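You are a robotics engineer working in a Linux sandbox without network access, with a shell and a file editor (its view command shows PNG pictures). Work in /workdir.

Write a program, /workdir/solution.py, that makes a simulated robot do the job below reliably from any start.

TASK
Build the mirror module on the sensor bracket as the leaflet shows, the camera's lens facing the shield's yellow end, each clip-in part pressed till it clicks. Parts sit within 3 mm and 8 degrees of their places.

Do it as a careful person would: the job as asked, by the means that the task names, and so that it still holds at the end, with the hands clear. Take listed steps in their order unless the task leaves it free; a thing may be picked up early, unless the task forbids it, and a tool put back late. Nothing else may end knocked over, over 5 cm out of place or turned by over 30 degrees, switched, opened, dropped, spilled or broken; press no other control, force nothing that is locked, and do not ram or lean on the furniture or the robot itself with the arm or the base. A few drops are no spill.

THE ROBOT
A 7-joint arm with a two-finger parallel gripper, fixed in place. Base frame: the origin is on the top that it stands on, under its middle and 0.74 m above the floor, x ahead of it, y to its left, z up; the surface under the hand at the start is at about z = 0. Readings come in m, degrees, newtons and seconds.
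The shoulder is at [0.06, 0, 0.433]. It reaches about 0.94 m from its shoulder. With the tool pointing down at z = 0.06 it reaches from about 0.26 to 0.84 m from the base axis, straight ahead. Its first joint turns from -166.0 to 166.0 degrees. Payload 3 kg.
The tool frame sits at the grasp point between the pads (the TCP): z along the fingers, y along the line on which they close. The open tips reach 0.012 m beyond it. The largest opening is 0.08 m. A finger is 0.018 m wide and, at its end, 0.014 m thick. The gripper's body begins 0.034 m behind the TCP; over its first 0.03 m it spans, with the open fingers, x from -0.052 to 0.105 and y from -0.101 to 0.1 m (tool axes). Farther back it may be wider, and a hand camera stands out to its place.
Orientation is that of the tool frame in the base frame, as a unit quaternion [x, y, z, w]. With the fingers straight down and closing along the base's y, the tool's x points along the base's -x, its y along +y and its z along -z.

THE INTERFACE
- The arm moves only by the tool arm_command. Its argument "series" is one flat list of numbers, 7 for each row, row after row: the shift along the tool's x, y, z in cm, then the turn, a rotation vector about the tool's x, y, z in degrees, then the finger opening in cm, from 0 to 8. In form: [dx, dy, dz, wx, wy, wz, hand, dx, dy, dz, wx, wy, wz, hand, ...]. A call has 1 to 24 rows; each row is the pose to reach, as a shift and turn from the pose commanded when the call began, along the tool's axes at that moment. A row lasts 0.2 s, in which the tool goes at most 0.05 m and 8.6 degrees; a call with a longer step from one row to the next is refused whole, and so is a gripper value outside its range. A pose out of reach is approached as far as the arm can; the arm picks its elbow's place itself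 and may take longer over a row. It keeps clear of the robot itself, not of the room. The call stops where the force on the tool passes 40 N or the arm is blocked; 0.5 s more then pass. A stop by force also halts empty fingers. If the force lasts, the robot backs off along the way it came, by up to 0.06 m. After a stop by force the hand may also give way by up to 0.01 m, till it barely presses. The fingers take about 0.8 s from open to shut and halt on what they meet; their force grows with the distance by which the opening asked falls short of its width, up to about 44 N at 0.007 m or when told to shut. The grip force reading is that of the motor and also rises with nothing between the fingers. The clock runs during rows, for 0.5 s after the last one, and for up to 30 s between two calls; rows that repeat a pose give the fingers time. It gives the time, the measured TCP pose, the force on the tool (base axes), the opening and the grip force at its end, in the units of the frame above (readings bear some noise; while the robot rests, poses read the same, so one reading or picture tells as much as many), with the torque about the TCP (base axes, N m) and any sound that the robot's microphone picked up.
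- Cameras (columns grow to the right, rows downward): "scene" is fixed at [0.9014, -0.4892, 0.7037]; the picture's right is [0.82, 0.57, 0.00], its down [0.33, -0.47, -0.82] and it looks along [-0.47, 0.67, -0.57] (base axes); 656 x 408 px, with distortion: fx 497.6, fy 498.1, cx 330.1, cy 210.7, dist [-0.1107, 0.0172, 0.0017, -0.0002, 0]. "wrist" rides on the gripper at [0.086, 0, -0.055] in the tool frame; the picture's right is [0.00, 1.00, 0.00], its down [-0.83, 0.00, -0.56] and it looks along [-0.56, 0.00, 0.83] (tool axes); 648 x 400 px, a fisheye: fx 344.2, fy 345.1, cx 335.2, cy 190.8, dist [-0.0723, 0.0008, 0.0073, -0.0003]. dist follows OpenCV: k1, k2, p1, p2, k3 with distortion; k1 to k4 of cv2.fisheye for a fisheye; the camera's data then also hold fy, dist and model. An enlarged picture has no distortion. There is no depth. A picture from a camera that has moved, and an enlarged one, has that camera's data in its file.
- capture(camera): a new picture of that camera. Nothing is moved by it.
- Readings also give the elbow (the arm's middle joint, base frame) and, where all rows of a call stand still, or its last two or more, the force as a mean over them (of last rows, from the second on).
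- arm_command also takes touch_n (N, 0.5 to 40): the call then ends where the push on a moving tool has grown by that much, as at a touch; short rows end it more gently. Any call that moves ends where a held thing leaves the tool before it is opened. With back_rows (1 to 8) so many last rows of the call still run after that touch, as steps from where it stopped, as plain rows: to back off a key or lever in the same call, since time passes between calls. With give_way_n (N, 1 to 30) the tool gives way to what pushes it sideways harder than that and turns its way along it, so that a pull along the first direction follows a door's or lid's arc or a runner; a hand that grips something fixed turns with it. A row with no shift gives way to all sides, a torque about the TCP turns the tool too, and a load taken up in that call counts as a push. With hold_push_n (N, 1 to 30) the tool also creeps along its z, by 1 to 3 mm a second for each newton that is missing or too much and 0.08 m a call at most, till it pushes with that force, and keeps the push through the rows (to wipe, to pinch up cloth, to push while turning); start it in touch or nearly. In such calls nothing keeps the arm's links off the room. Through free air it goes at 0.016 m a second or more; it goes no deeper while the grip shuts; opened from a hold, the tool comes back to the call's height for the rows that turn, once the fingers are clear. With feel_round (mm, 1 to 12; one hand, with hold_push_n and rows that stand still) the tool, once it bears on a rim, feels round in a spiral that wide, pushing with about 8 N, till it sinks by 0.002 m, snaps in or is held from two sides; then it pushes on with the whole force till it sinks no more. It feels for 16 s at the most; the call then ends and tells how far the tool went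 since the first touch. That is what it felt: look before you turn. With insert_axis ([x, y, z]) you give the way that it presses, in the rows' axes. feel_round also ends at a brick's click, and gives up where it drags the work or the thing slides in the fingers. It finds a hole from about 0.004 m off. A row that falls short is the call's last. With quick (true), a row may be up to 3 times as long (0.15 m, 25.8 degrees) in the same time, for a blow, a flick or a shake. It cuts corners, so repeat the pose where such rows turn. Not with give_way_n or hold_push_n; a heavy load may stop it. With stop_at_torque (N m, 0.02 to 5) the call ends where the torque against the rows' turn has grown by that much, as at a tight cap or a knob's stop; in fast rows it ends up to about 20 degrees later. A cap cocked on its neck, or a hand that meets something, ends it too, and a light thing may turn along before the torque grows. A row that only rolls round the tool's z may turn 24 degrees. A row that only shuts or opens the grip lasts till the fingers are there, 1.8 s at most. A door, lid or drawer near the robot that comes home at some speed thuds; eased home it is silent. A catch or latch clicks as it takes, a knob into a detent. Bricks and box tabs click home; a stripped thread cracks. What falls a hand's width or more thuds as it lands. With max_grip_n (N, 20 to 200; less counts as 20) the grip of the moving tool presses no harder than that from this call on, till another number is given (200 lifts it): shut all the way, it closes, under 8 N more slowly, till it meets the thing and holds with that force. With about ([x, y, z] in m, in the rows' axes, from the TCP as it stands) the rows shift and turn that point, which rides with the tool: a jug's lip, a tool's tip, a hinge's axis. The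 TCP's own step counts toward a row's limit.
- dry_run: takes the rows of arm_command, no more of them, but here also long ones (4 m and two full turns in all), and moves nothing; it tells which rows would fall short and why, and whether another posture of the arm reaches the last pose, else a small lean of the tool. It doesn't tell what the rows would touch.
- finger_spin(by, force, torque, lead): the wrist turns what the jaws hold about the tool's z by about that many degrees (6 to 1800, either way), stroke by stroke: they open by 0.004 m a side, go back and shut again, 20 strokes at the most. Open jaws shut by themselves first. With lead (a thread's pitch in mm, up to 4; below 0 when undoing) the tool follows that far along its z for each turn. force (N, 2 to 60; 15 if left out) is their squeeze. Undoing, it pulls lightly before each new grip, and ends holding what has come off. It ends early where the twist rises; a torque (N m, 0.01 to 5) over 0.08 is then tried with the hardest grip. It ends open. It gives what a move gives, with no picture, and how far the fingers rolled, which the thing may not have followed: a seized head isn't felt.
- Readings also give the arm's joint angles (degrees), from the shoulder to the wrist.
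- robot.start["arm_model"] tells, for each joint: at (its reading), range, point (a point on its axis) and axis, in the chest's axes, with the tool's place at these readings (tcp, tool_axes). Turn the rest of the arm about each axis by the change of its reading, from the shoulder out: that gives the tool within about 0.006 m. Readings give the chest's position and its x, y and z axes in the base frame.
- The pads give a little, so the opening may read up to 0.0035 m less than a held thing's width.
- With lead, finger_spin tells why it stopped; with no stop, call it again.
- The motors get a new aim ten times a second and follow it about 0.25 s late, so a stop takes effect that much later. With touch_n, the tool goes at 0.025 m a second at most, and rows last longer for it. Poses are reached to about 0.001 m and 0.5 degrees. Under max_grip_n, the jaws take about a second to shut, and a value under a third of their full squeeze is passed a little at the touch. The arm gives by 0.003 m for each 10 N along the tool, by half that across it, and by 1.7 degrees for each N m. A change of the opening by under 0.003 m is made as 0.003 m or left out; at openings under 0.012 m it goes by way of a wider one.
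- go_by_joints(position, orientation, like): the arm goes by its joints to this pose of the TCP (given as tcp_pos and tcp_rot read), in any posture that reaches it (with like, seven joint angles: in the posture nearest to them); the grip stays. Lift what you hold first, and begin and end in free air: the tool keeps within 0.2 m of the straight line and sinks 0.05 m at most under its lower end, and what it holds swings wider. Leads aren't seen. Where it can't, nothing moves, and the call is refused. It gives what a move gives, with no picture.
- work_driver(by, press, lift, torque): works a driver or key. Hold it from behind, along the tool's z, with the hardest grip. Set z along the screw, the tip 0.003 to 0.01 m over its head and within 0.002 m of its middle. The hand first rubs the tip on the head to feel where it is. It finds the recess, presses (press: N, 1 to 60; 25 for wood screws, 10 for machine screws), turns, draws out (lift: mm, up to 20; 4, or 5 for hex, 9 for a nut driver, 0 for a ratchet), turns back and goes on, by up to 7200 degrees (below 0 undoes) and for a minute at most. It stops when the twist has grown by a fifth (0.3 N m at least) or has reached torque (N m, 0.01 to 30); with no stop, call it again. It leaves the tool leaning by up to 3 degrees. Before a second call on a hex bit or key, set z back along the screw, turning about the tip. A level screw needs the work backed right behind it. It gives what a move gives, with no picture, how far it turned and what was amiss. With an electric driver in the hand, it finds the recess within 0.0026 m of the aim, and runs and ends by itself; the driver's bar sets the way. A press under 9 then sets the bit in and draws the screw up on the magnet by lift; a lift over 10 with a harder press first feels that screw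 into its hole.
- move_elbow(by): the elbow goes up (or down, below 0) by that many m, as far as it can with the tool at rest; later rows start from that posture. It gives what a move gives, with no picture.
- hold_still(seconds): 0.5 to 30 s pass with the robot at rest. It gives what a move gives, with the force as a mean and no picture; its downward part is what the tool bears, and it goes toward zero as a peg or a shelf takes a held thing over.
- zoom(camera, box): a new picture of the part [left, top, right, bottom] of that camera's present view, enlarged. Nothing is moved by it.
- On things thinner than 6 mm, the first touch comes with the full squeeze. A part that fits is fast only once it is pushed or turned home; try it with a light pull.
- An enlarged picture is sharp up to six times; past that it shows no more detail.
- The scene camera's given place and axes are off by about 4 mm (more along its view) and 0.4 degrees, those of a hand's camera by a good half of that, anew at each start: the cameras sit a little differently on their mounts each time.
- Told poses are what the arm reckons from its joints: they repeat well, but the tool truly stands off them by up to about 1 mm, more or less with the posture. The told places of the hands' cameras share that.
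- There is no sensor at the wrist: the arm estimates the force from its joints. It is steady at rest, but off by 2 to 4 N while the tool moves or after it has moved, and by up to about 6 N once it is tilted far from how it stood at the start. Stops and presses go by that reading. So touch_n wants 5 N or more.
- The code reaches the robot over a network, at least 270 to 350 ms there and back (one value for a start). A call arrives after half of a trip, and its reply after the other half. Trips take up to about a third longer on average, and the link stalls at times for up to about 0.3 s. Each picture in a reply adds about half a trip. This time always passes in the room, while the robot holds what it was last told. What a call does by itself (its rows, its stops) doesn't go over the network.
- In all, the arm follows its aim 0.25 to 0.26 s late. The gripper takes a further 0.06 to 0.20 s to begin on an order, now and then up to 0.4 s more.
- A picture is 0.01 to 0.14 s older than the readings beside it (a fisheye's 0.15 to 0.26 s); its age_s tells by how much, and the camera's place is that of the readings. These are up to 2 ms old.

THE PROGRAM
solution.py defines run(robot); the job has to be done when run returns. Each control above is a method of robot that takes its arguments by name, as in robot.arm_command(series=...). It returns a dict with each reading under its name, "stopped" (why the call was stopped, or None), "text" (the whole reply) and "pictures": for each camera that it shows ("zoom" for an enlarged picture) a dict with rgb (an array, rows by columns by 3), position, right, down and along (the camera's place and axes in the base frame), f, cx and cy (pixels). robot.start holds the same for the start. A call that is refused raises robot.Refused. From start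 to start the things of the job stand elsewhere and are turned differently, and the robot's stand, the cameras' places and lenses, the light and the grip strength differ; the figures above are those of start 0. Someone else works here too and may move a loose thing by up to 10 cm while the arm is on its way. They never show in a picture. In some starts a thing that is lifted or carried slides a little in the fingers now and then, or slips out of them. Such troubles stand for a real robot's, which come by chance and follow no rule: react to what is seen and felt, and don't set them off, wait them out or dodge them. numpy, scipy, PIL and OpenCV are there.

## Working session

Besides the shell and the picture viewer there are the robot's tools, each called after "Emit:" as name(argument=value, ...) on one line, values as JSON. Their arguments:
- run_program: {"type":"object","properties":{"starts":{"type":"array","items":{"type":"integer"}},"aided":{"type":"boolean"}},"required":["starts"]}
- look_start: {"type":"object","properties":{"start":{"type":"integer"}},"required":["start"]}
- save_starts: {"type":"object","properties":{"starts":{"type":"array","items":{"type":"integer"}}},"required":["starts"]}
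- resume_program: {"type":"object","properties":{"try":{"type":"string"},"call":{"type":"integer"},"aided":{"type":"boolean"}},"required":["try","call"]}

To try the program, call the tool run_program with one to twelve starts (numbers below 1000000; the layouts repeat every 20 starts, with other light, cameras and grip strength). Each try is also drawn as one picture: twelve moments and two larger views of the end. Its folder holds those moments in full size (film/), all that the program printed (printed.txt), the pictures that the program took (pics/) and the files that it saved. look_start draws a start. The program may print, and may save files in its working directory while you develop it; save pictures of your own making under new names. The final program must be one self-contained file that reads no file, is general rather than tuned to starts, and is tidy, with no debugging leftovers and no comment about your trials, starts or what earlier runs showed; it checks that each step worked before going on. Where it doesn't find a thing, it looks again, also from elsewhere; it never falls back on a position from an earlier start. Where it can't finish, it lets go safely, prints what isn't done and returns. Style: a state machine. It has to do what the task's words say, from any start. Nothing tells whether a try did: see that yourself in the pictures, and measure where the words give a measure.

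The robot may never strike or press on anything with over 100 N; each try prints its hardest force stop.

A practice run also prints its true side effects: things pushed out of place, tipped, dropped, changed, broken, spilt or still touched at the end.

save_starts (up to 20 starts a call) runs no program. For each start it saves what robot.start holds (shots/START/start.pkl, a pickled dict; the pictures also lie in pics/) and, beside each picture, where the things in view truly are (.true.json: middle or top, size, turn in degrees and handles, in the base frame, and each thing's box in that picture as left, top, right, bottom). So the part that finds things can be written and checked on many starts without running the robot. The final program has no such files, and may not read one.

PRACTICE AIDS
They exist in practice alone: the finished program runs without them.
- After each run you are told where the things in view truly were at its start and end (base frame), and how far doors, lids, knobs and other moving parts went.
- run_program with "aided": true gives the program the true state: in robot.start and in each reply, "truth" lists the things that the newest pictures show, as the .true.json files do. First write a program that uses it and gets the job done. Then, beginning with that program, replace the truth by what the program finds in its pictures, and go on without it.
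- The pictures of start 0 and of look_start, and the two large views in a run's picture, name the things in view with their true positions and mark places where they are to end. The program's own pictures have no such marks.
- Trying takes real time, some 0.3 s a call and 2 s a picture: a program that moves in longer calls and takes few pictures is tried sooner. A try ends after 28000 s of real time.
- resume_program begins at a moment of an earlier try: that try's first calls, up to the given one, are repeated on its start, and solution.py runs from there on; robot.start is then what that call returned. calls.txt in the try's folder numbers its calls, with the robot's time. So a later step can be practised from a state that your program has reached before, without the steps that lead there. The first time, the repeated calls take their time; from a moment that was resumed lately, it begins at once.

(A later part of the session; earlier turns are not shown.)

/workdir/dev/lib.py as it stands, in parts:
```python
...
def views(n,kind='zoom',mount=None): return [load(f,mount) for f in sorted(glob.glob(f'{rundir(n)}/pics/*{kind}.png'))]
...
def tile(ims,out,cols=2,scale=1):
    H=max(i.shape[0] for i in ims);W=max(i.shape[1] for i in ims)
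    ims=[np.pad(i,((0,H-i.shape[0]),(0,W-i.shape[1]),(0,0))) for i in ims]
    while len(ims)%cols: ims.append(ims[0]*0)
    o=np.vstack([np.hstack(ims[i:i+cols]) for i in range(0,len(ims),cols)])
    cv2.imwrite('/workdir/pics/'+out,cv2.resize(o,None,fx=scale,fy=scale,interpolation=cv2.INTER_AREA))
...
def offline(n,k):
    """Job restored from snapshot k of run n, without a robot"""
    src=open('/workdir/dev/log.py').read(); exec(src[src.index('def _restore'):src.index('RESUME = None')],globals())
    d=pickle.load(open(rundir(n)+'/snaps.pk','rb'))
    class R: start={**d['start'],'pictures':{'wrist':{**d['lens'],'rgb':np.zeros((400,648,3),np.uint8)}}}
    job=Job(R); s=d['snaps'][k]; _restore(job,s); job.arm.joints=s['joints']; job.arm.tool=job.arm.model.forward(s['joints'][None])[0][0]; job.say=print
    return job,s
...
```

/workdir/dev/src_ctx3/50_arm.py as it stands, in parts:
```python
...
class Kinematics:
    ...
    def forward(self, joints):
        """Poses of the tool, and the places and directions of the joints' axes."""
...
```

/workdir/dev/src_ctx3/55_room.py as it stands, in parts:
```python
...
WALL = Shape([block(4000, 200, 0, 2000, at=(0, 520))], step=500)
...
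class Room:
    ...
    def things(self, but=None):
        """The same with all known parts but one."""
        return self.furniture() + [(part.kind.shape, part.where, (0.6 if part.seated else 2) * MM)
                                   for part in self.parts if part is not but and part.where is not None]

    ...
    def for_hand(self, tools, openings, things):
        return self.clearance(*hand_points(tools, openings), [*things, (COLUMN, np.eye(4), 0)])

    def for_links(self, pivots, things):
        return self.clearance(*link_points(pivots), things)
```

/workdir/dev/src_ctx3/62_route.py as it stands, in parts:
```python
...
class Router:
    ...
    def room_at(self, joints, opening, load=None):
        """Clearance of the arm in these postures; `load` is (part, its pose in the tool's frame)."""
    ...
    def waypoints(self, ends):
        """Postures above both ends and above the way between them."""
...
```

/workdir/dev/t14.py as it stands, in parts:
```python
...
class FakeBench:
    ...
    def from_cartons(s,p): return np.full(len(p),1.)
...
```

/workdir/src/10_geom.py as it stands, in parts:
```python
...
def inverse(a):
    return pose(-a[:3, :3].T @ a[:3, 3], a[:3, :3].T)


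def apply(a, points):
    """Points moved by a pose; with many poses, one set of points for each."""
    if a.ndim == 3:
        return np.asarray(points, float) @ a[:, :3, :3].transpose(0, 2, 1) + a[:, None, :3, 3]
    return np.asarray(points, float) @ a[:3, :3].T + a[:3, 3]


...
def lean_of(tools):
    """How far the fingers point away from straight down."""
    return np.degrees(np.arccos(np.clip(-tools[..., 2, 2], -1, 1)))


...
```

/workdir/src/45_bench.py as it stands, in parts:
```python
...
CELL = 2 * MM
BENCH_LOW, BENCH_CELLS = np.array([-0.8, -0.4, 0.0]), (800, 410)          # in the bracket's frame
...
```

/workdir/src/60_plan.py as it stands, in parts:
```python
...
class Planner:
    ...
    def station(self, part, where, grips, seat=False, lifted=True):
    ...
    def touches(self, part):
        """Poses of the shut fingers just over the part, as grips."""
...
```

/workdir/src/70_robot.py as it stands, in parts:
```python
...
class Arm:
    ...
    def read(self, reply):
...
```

View /workdir/runs/023_start15/film.png

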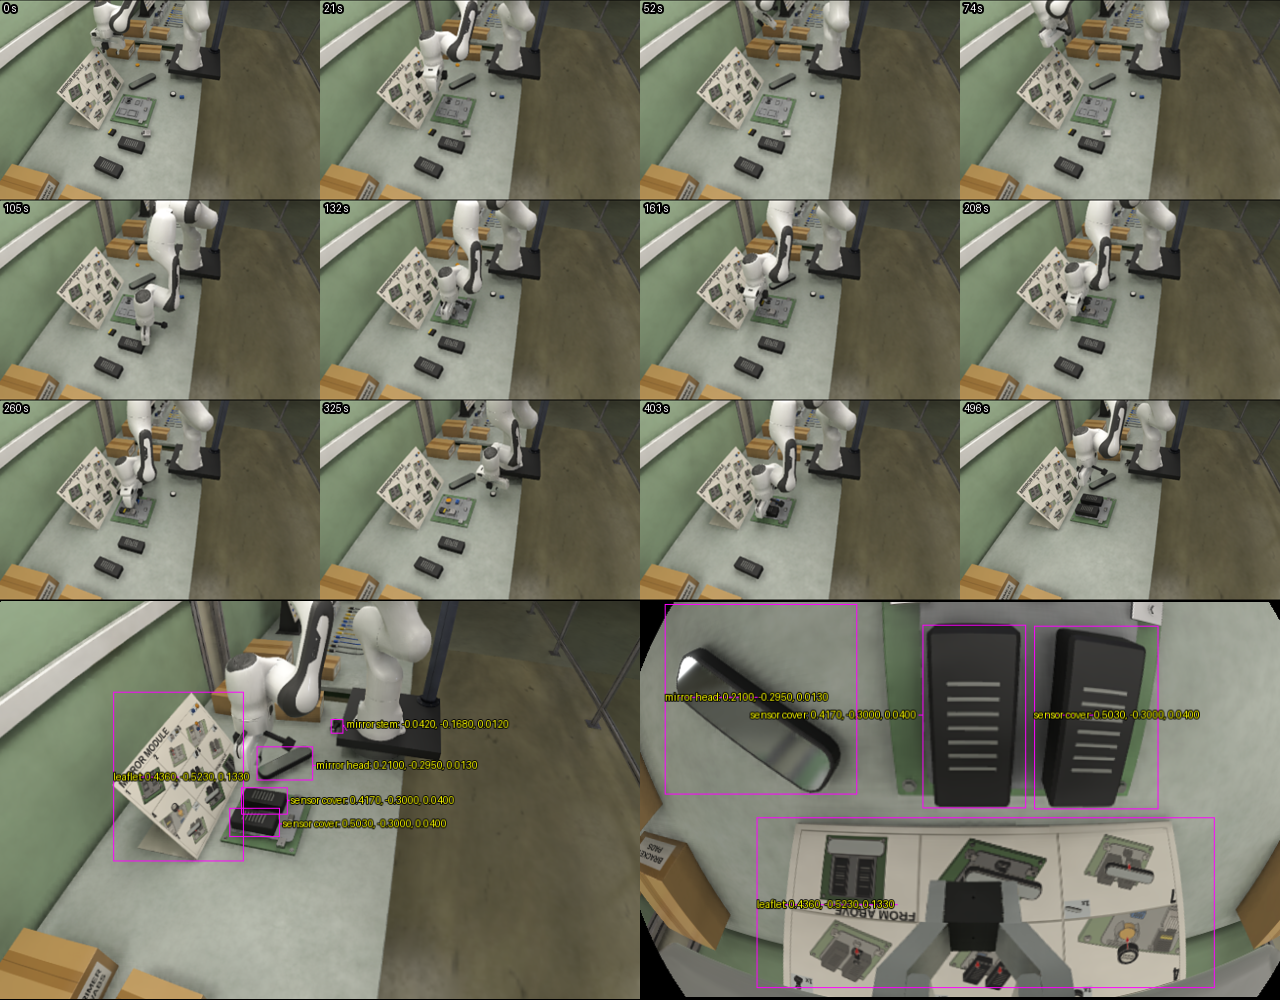

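```bash
cd /workdir; export OMP_NUM_THREADS=1; python3 dev/t14.py 15 17; cat > dev/t23.py <<'P'
exec(open('/workdir/dev/lib.py').read())
job,s=offline('23.15',19); P=job.planner; part=job.part
print(part.where, s['goal'], s['joints'])
g=s['goal']; T=job.arm.model.forward(g[None])[0][0]; print(T)
for th in job.room.things(): print(round(job.room.for_hand(T[None],0,[th])[0]*1000,1),round(job.room.for_links(job.arm.model.forward(g[None])[1],[th])[0]*1000,1),end=' | ')
print()
W=job.router.waypoints([s['joints'],g]); print(len(W)); print(np.c_[W,job.router.room_at(W,0)*1000].round())
grips=P.touches(part); st=P.station(part,part.where,grips,lifted=False); ok=np.flatnonzero(np.isfinite(st.costs)); print(len(ok))
for i in ok: print(round(st.costs[i],1),lean_of(st.tools[i]).round(),st.tools[i][:3,2],st.ways[i],st.joints[i].round())
print('card',job.room.bench.from_cartons(np.array([[-.05,-y,0.02] for y in np.arange(.2,.6,.05)])))
P
python3 dev/t23.py
```

```text
15: came | shie | sens [3.2 -12>-12 w28 o0 1s] | lens | sens [2.0 12>12 w40 o0 1s] | cove | cove DRAG(0.6 lean -24 [-96.593  25.882] 1s) | stem [13.2 42>42 w61 o7 2s] [5.8 51>-42 w18 o4 1s] | head |  8s
17: came | shie | sens | lens | sens | cove | cove DRAG(1.4 lean -32 [-86.603 -50.   ] 2s) | stem [10.7 33>33 w18 o4 4s] [5.8 51>-42 w18 o4 2s] | head |  11s
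[[ 0.23   0.051  0.972 -0.071]
 [ 0.973 -0.012 -0.23  -0.162]
 [ 0.     0.999 -0.052  0.014]
 [ 0.     0.     0.     1.   ]] [-85.255  19.862  -9.631 161.653 -32.395  45.151  -2.832] [-39.1  25.3  -0.6 141.4   3.2  13.3  47. ]
[[-0.335  0.866 -0.371 -0.017]
 [ 0.58   0.5    0.644 -0.177]
 [ 0.743  0.    -0.669  0.114]
 [ 0.     0.     0.     1.   ]]
5.5 17.6 | 5.5 20.0 | 5.5 20.0 | 5.5 20.0 | 5.5 20.0 | 5.5 20.0 | 5.5 20.0 | 5.5 20.0 | 5.5 20.0 | 5.5 20.0 | 5.5 20.0 | 5.5 20.0 | 5.5 20.0 | 
40
[[-39.  18.  -1. 143.   3.  18.  47.  20.]
 [-39.  12.  -1. 155.   3.  13.  47.  20.]
 [-38.   9.  -2. 144.   2.  27.  48.  20.]
 [-38.   0.  -2. 156.   1.  23.  49.  20.]
 [-38.  -2.  -2. 143.   1.  40.  49.  20.]
 [-39. -13.  -1. 155.   0.  38.  49.  20.]
 [-39. -13.  -1. 135.   0.  58.  49.  20.]
 [-40. -25.  -0. 146.   0.  59.  49.  20.]
 [-87.  16. -10. 152. -30.  56. -11.  15.]
 [-89.  24. -11. 137. -28.  62. -18.   4.]
 [-90.  28. -12. 130. -27.  64. -21.   4.]
 [-87.   4. -10. 154. -29.  66. -15.  20.]
 [-88.  15. -12. 139. -28.  69. -20.  20.]
 [-88.  19. -13. 131. -27.  71. -23.  20.]
 [-86. -10. -10. 154. -28.  79. -19.  20.]
 [-86.   4. -13. 138. -28.  80. -24.  20.]
 [-86.   9. -14. 131. -27.  81. -26.  20.]
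 [-83. -24. -10. 147. -27. 100. -25.  20.]
 [-83.  -8. -14. 132. -28.  97. -29.  20.]
 [-83.  -2. -16. 125. -28.  97. -31.  20.]
 [-53.  16.  -3. 149.  -7.  29.  31.  20.]
 [-53.  18.  -3. 145.  -7.  30.  31.  20.]
 [-53.   5.  -3. 151.  -6.  38.  30.  20.]
 [-53.   8.  -2. 147.  -6.  39.  30.  20.]
 [-53.  -7.  -3. 149.  -6.  52.  29.  20.]
 [-53.  -4.  -3. 146.  -5.  52.  29.  20.]
 [-52. -19.  -3. 142.  -5.  72.  28.  20.]
 [-52. -15.  -3. 138.  -5.  71.  28.  20.]
 [-72.  13.  -6. 157. -20.  42.  10.  20.]
 [-74.  21.  -5. 141. -18.  50.   5.  20.]
 [-74.  25.  -5. 133. -17.  53.   4.  13.]
 [-72.   1.  -6. 159. -18.  53.   7.  20.]
 [-74.  12.  -5. 142. -17.  58.   4.  20.]
 [-74.  16.  -5. 135. -16.  60.   2.  15.]
 [-71. -14.  -5. 158. -16.  68.   4.  20.]
 [-73.   0.  -5. 142. -16.  69.   1.  20.]
 [-73.   6.  -6. 134. -15.  71.  -0.  20.]
 [-69. -28.  -6. 150. -15.  90.   0.  20.]
 [-70. -11.  -7. 135. -15.  88.  -2.  20.]
 [-70.  -5.  -7. 127. -15.  88.  -3.  20.]]
2
2.3 32.0 [-0.092  0.522 -0.848] [0.   0.   0.07] [ -97.   13.  -11.  169.  -25.   29. -182.]
3.4 48.0 [-0.372  0.644 -0.669] [0.   0.   0.07] [-85.  20. -10. 162. -32.  45.  -3.]
card [ 0.083  0.043  0.013 -0.005 -0.015  0.007  0.015 -0.015]
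```

```bash
cd /workdir; export OMP_NUM_THREADS=1; cat > dev/map.py <<'P'
# map.py OUT RUN.START:SNAP ... : the bench map with parts; plus the wide pictures of the first
exec(open('/workdir/dev/lib.py').read())
ims=[]
for a in sys.argv[2:]:
    n,k=a.split(':'); job,s=offline(n,int(k)); b=job.room.bench
    im=np.zeros((*b.table.shape,3),np.uint8)+60; im[b.table]=200; im[b.card&b.table]=(150,200,255); im[b.to_carton<0]=(0,90,200)
    im=cv2.resize(im,None,fx=4,fy=4,interpolation=cv2.INTER_NEAREST)
    for sh,w,_ in job.room.things():
        if sh is WALL: continue
        for so in sh.solids[:1]:
            c=((apply(inverse(b.bracket)@w,so)-BENCH_LOW)[:,:2]/(5*CELL)*4)[:,::-1].astype(np.int32); cv2.polylines(im,[cv2.convexHull(c)],True,(255,0,0),1)
    ims.append(np.ascontiguousarray(im.transpose(1,0,2)[::-1]))
if len(ims)==1:
    ims+=[v.rgb[...,::-1] for v in views(n,'wrist')][:int(os.environ.get('N',7))]
tile(ims,sys.argv[1],2)
P
N=9 python3 dev/map.py m.png 23.15:19
```

```text
(no output)
```

View /workdir/pics/m.png

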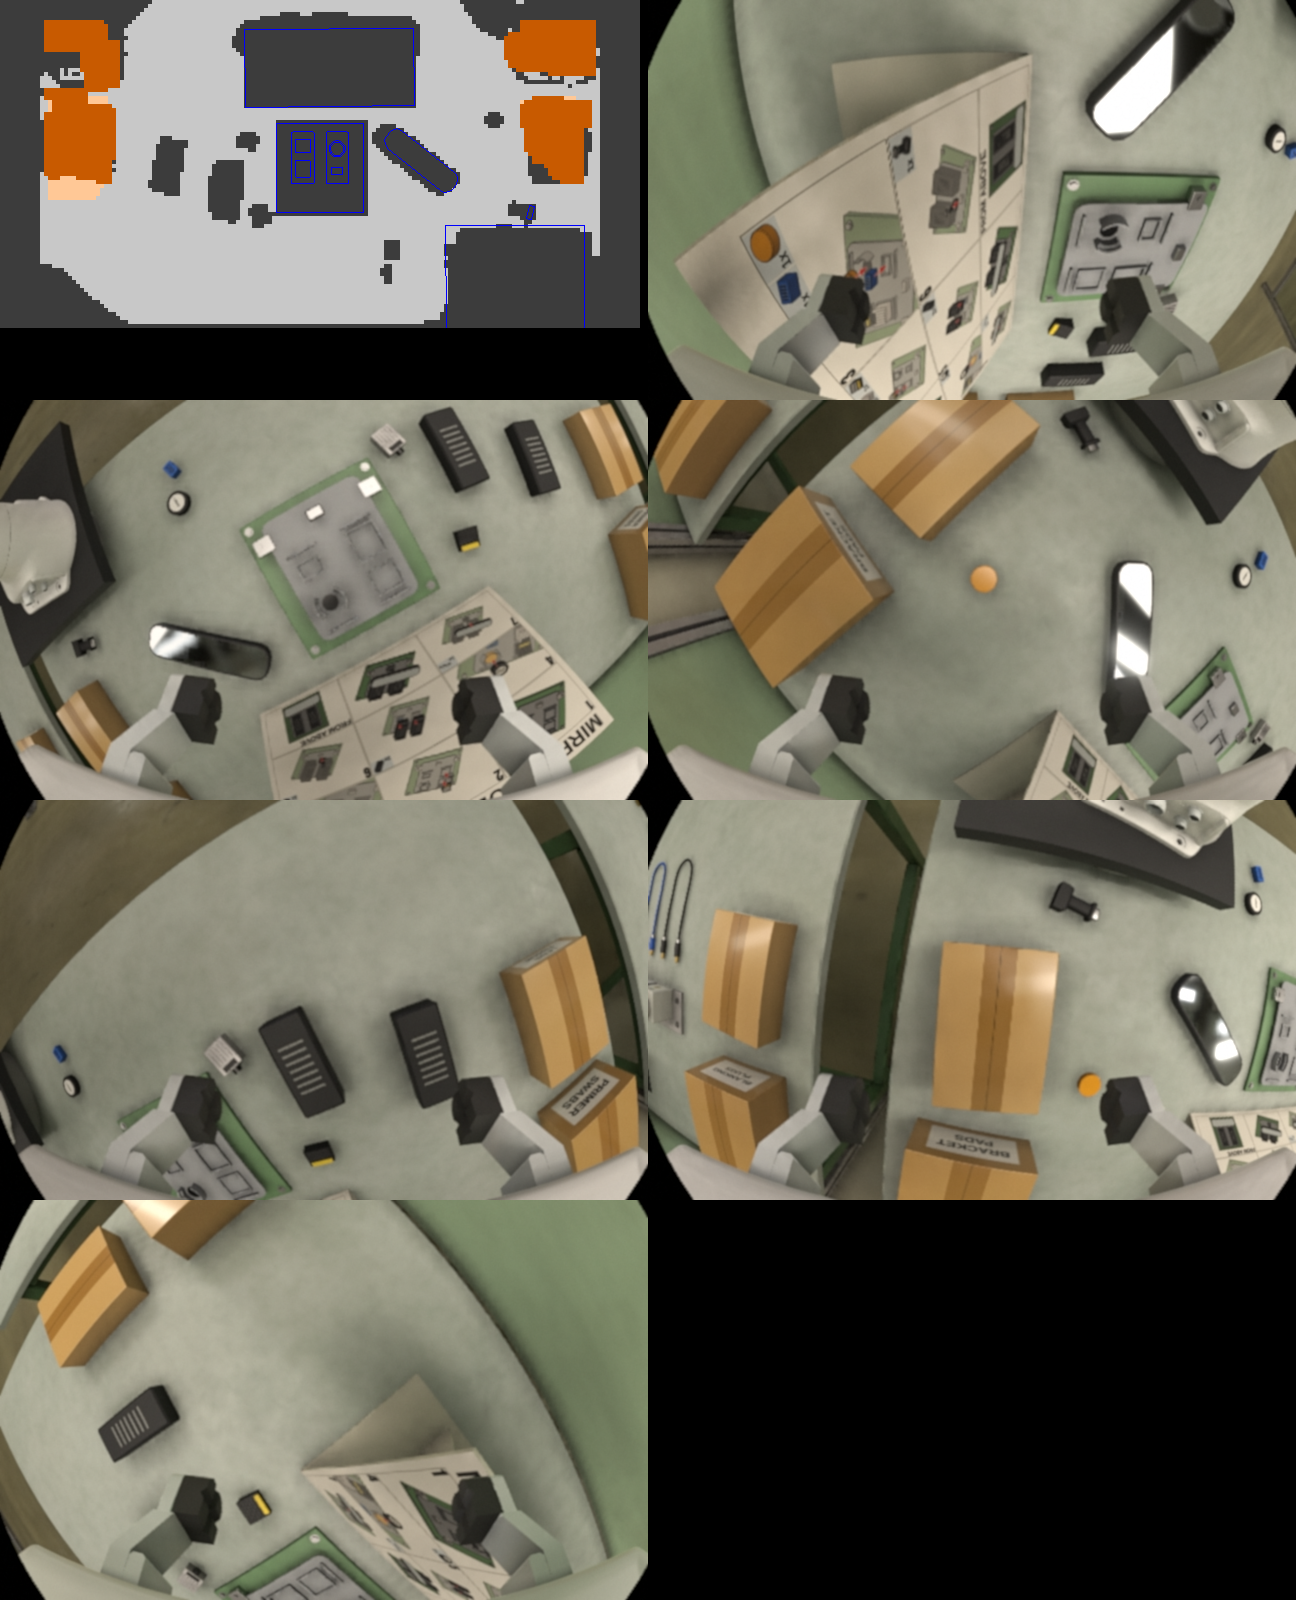

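```bash
cd /workdir && ls && wc -l src/*.py
```

```text
__pycache__
dev
mont.py
pics
runs
shots
solution.py
src
start0
   179 src/10_geom.py
   148 src/20_shape.py
    78 src/25_models.py
   148 src/27_parts.py
   111 src/30_fit.py
   106 src/40_find.py
   215 src/45_bench.py
   168 src/47_hunt.py
    69 src/50_arm.py
    89 src/55_room.py
   223 src/60_plan.py
    85 src/62_route.py
   103 src/70_robot.py
   509 src/80_job.py
  2231 total
```

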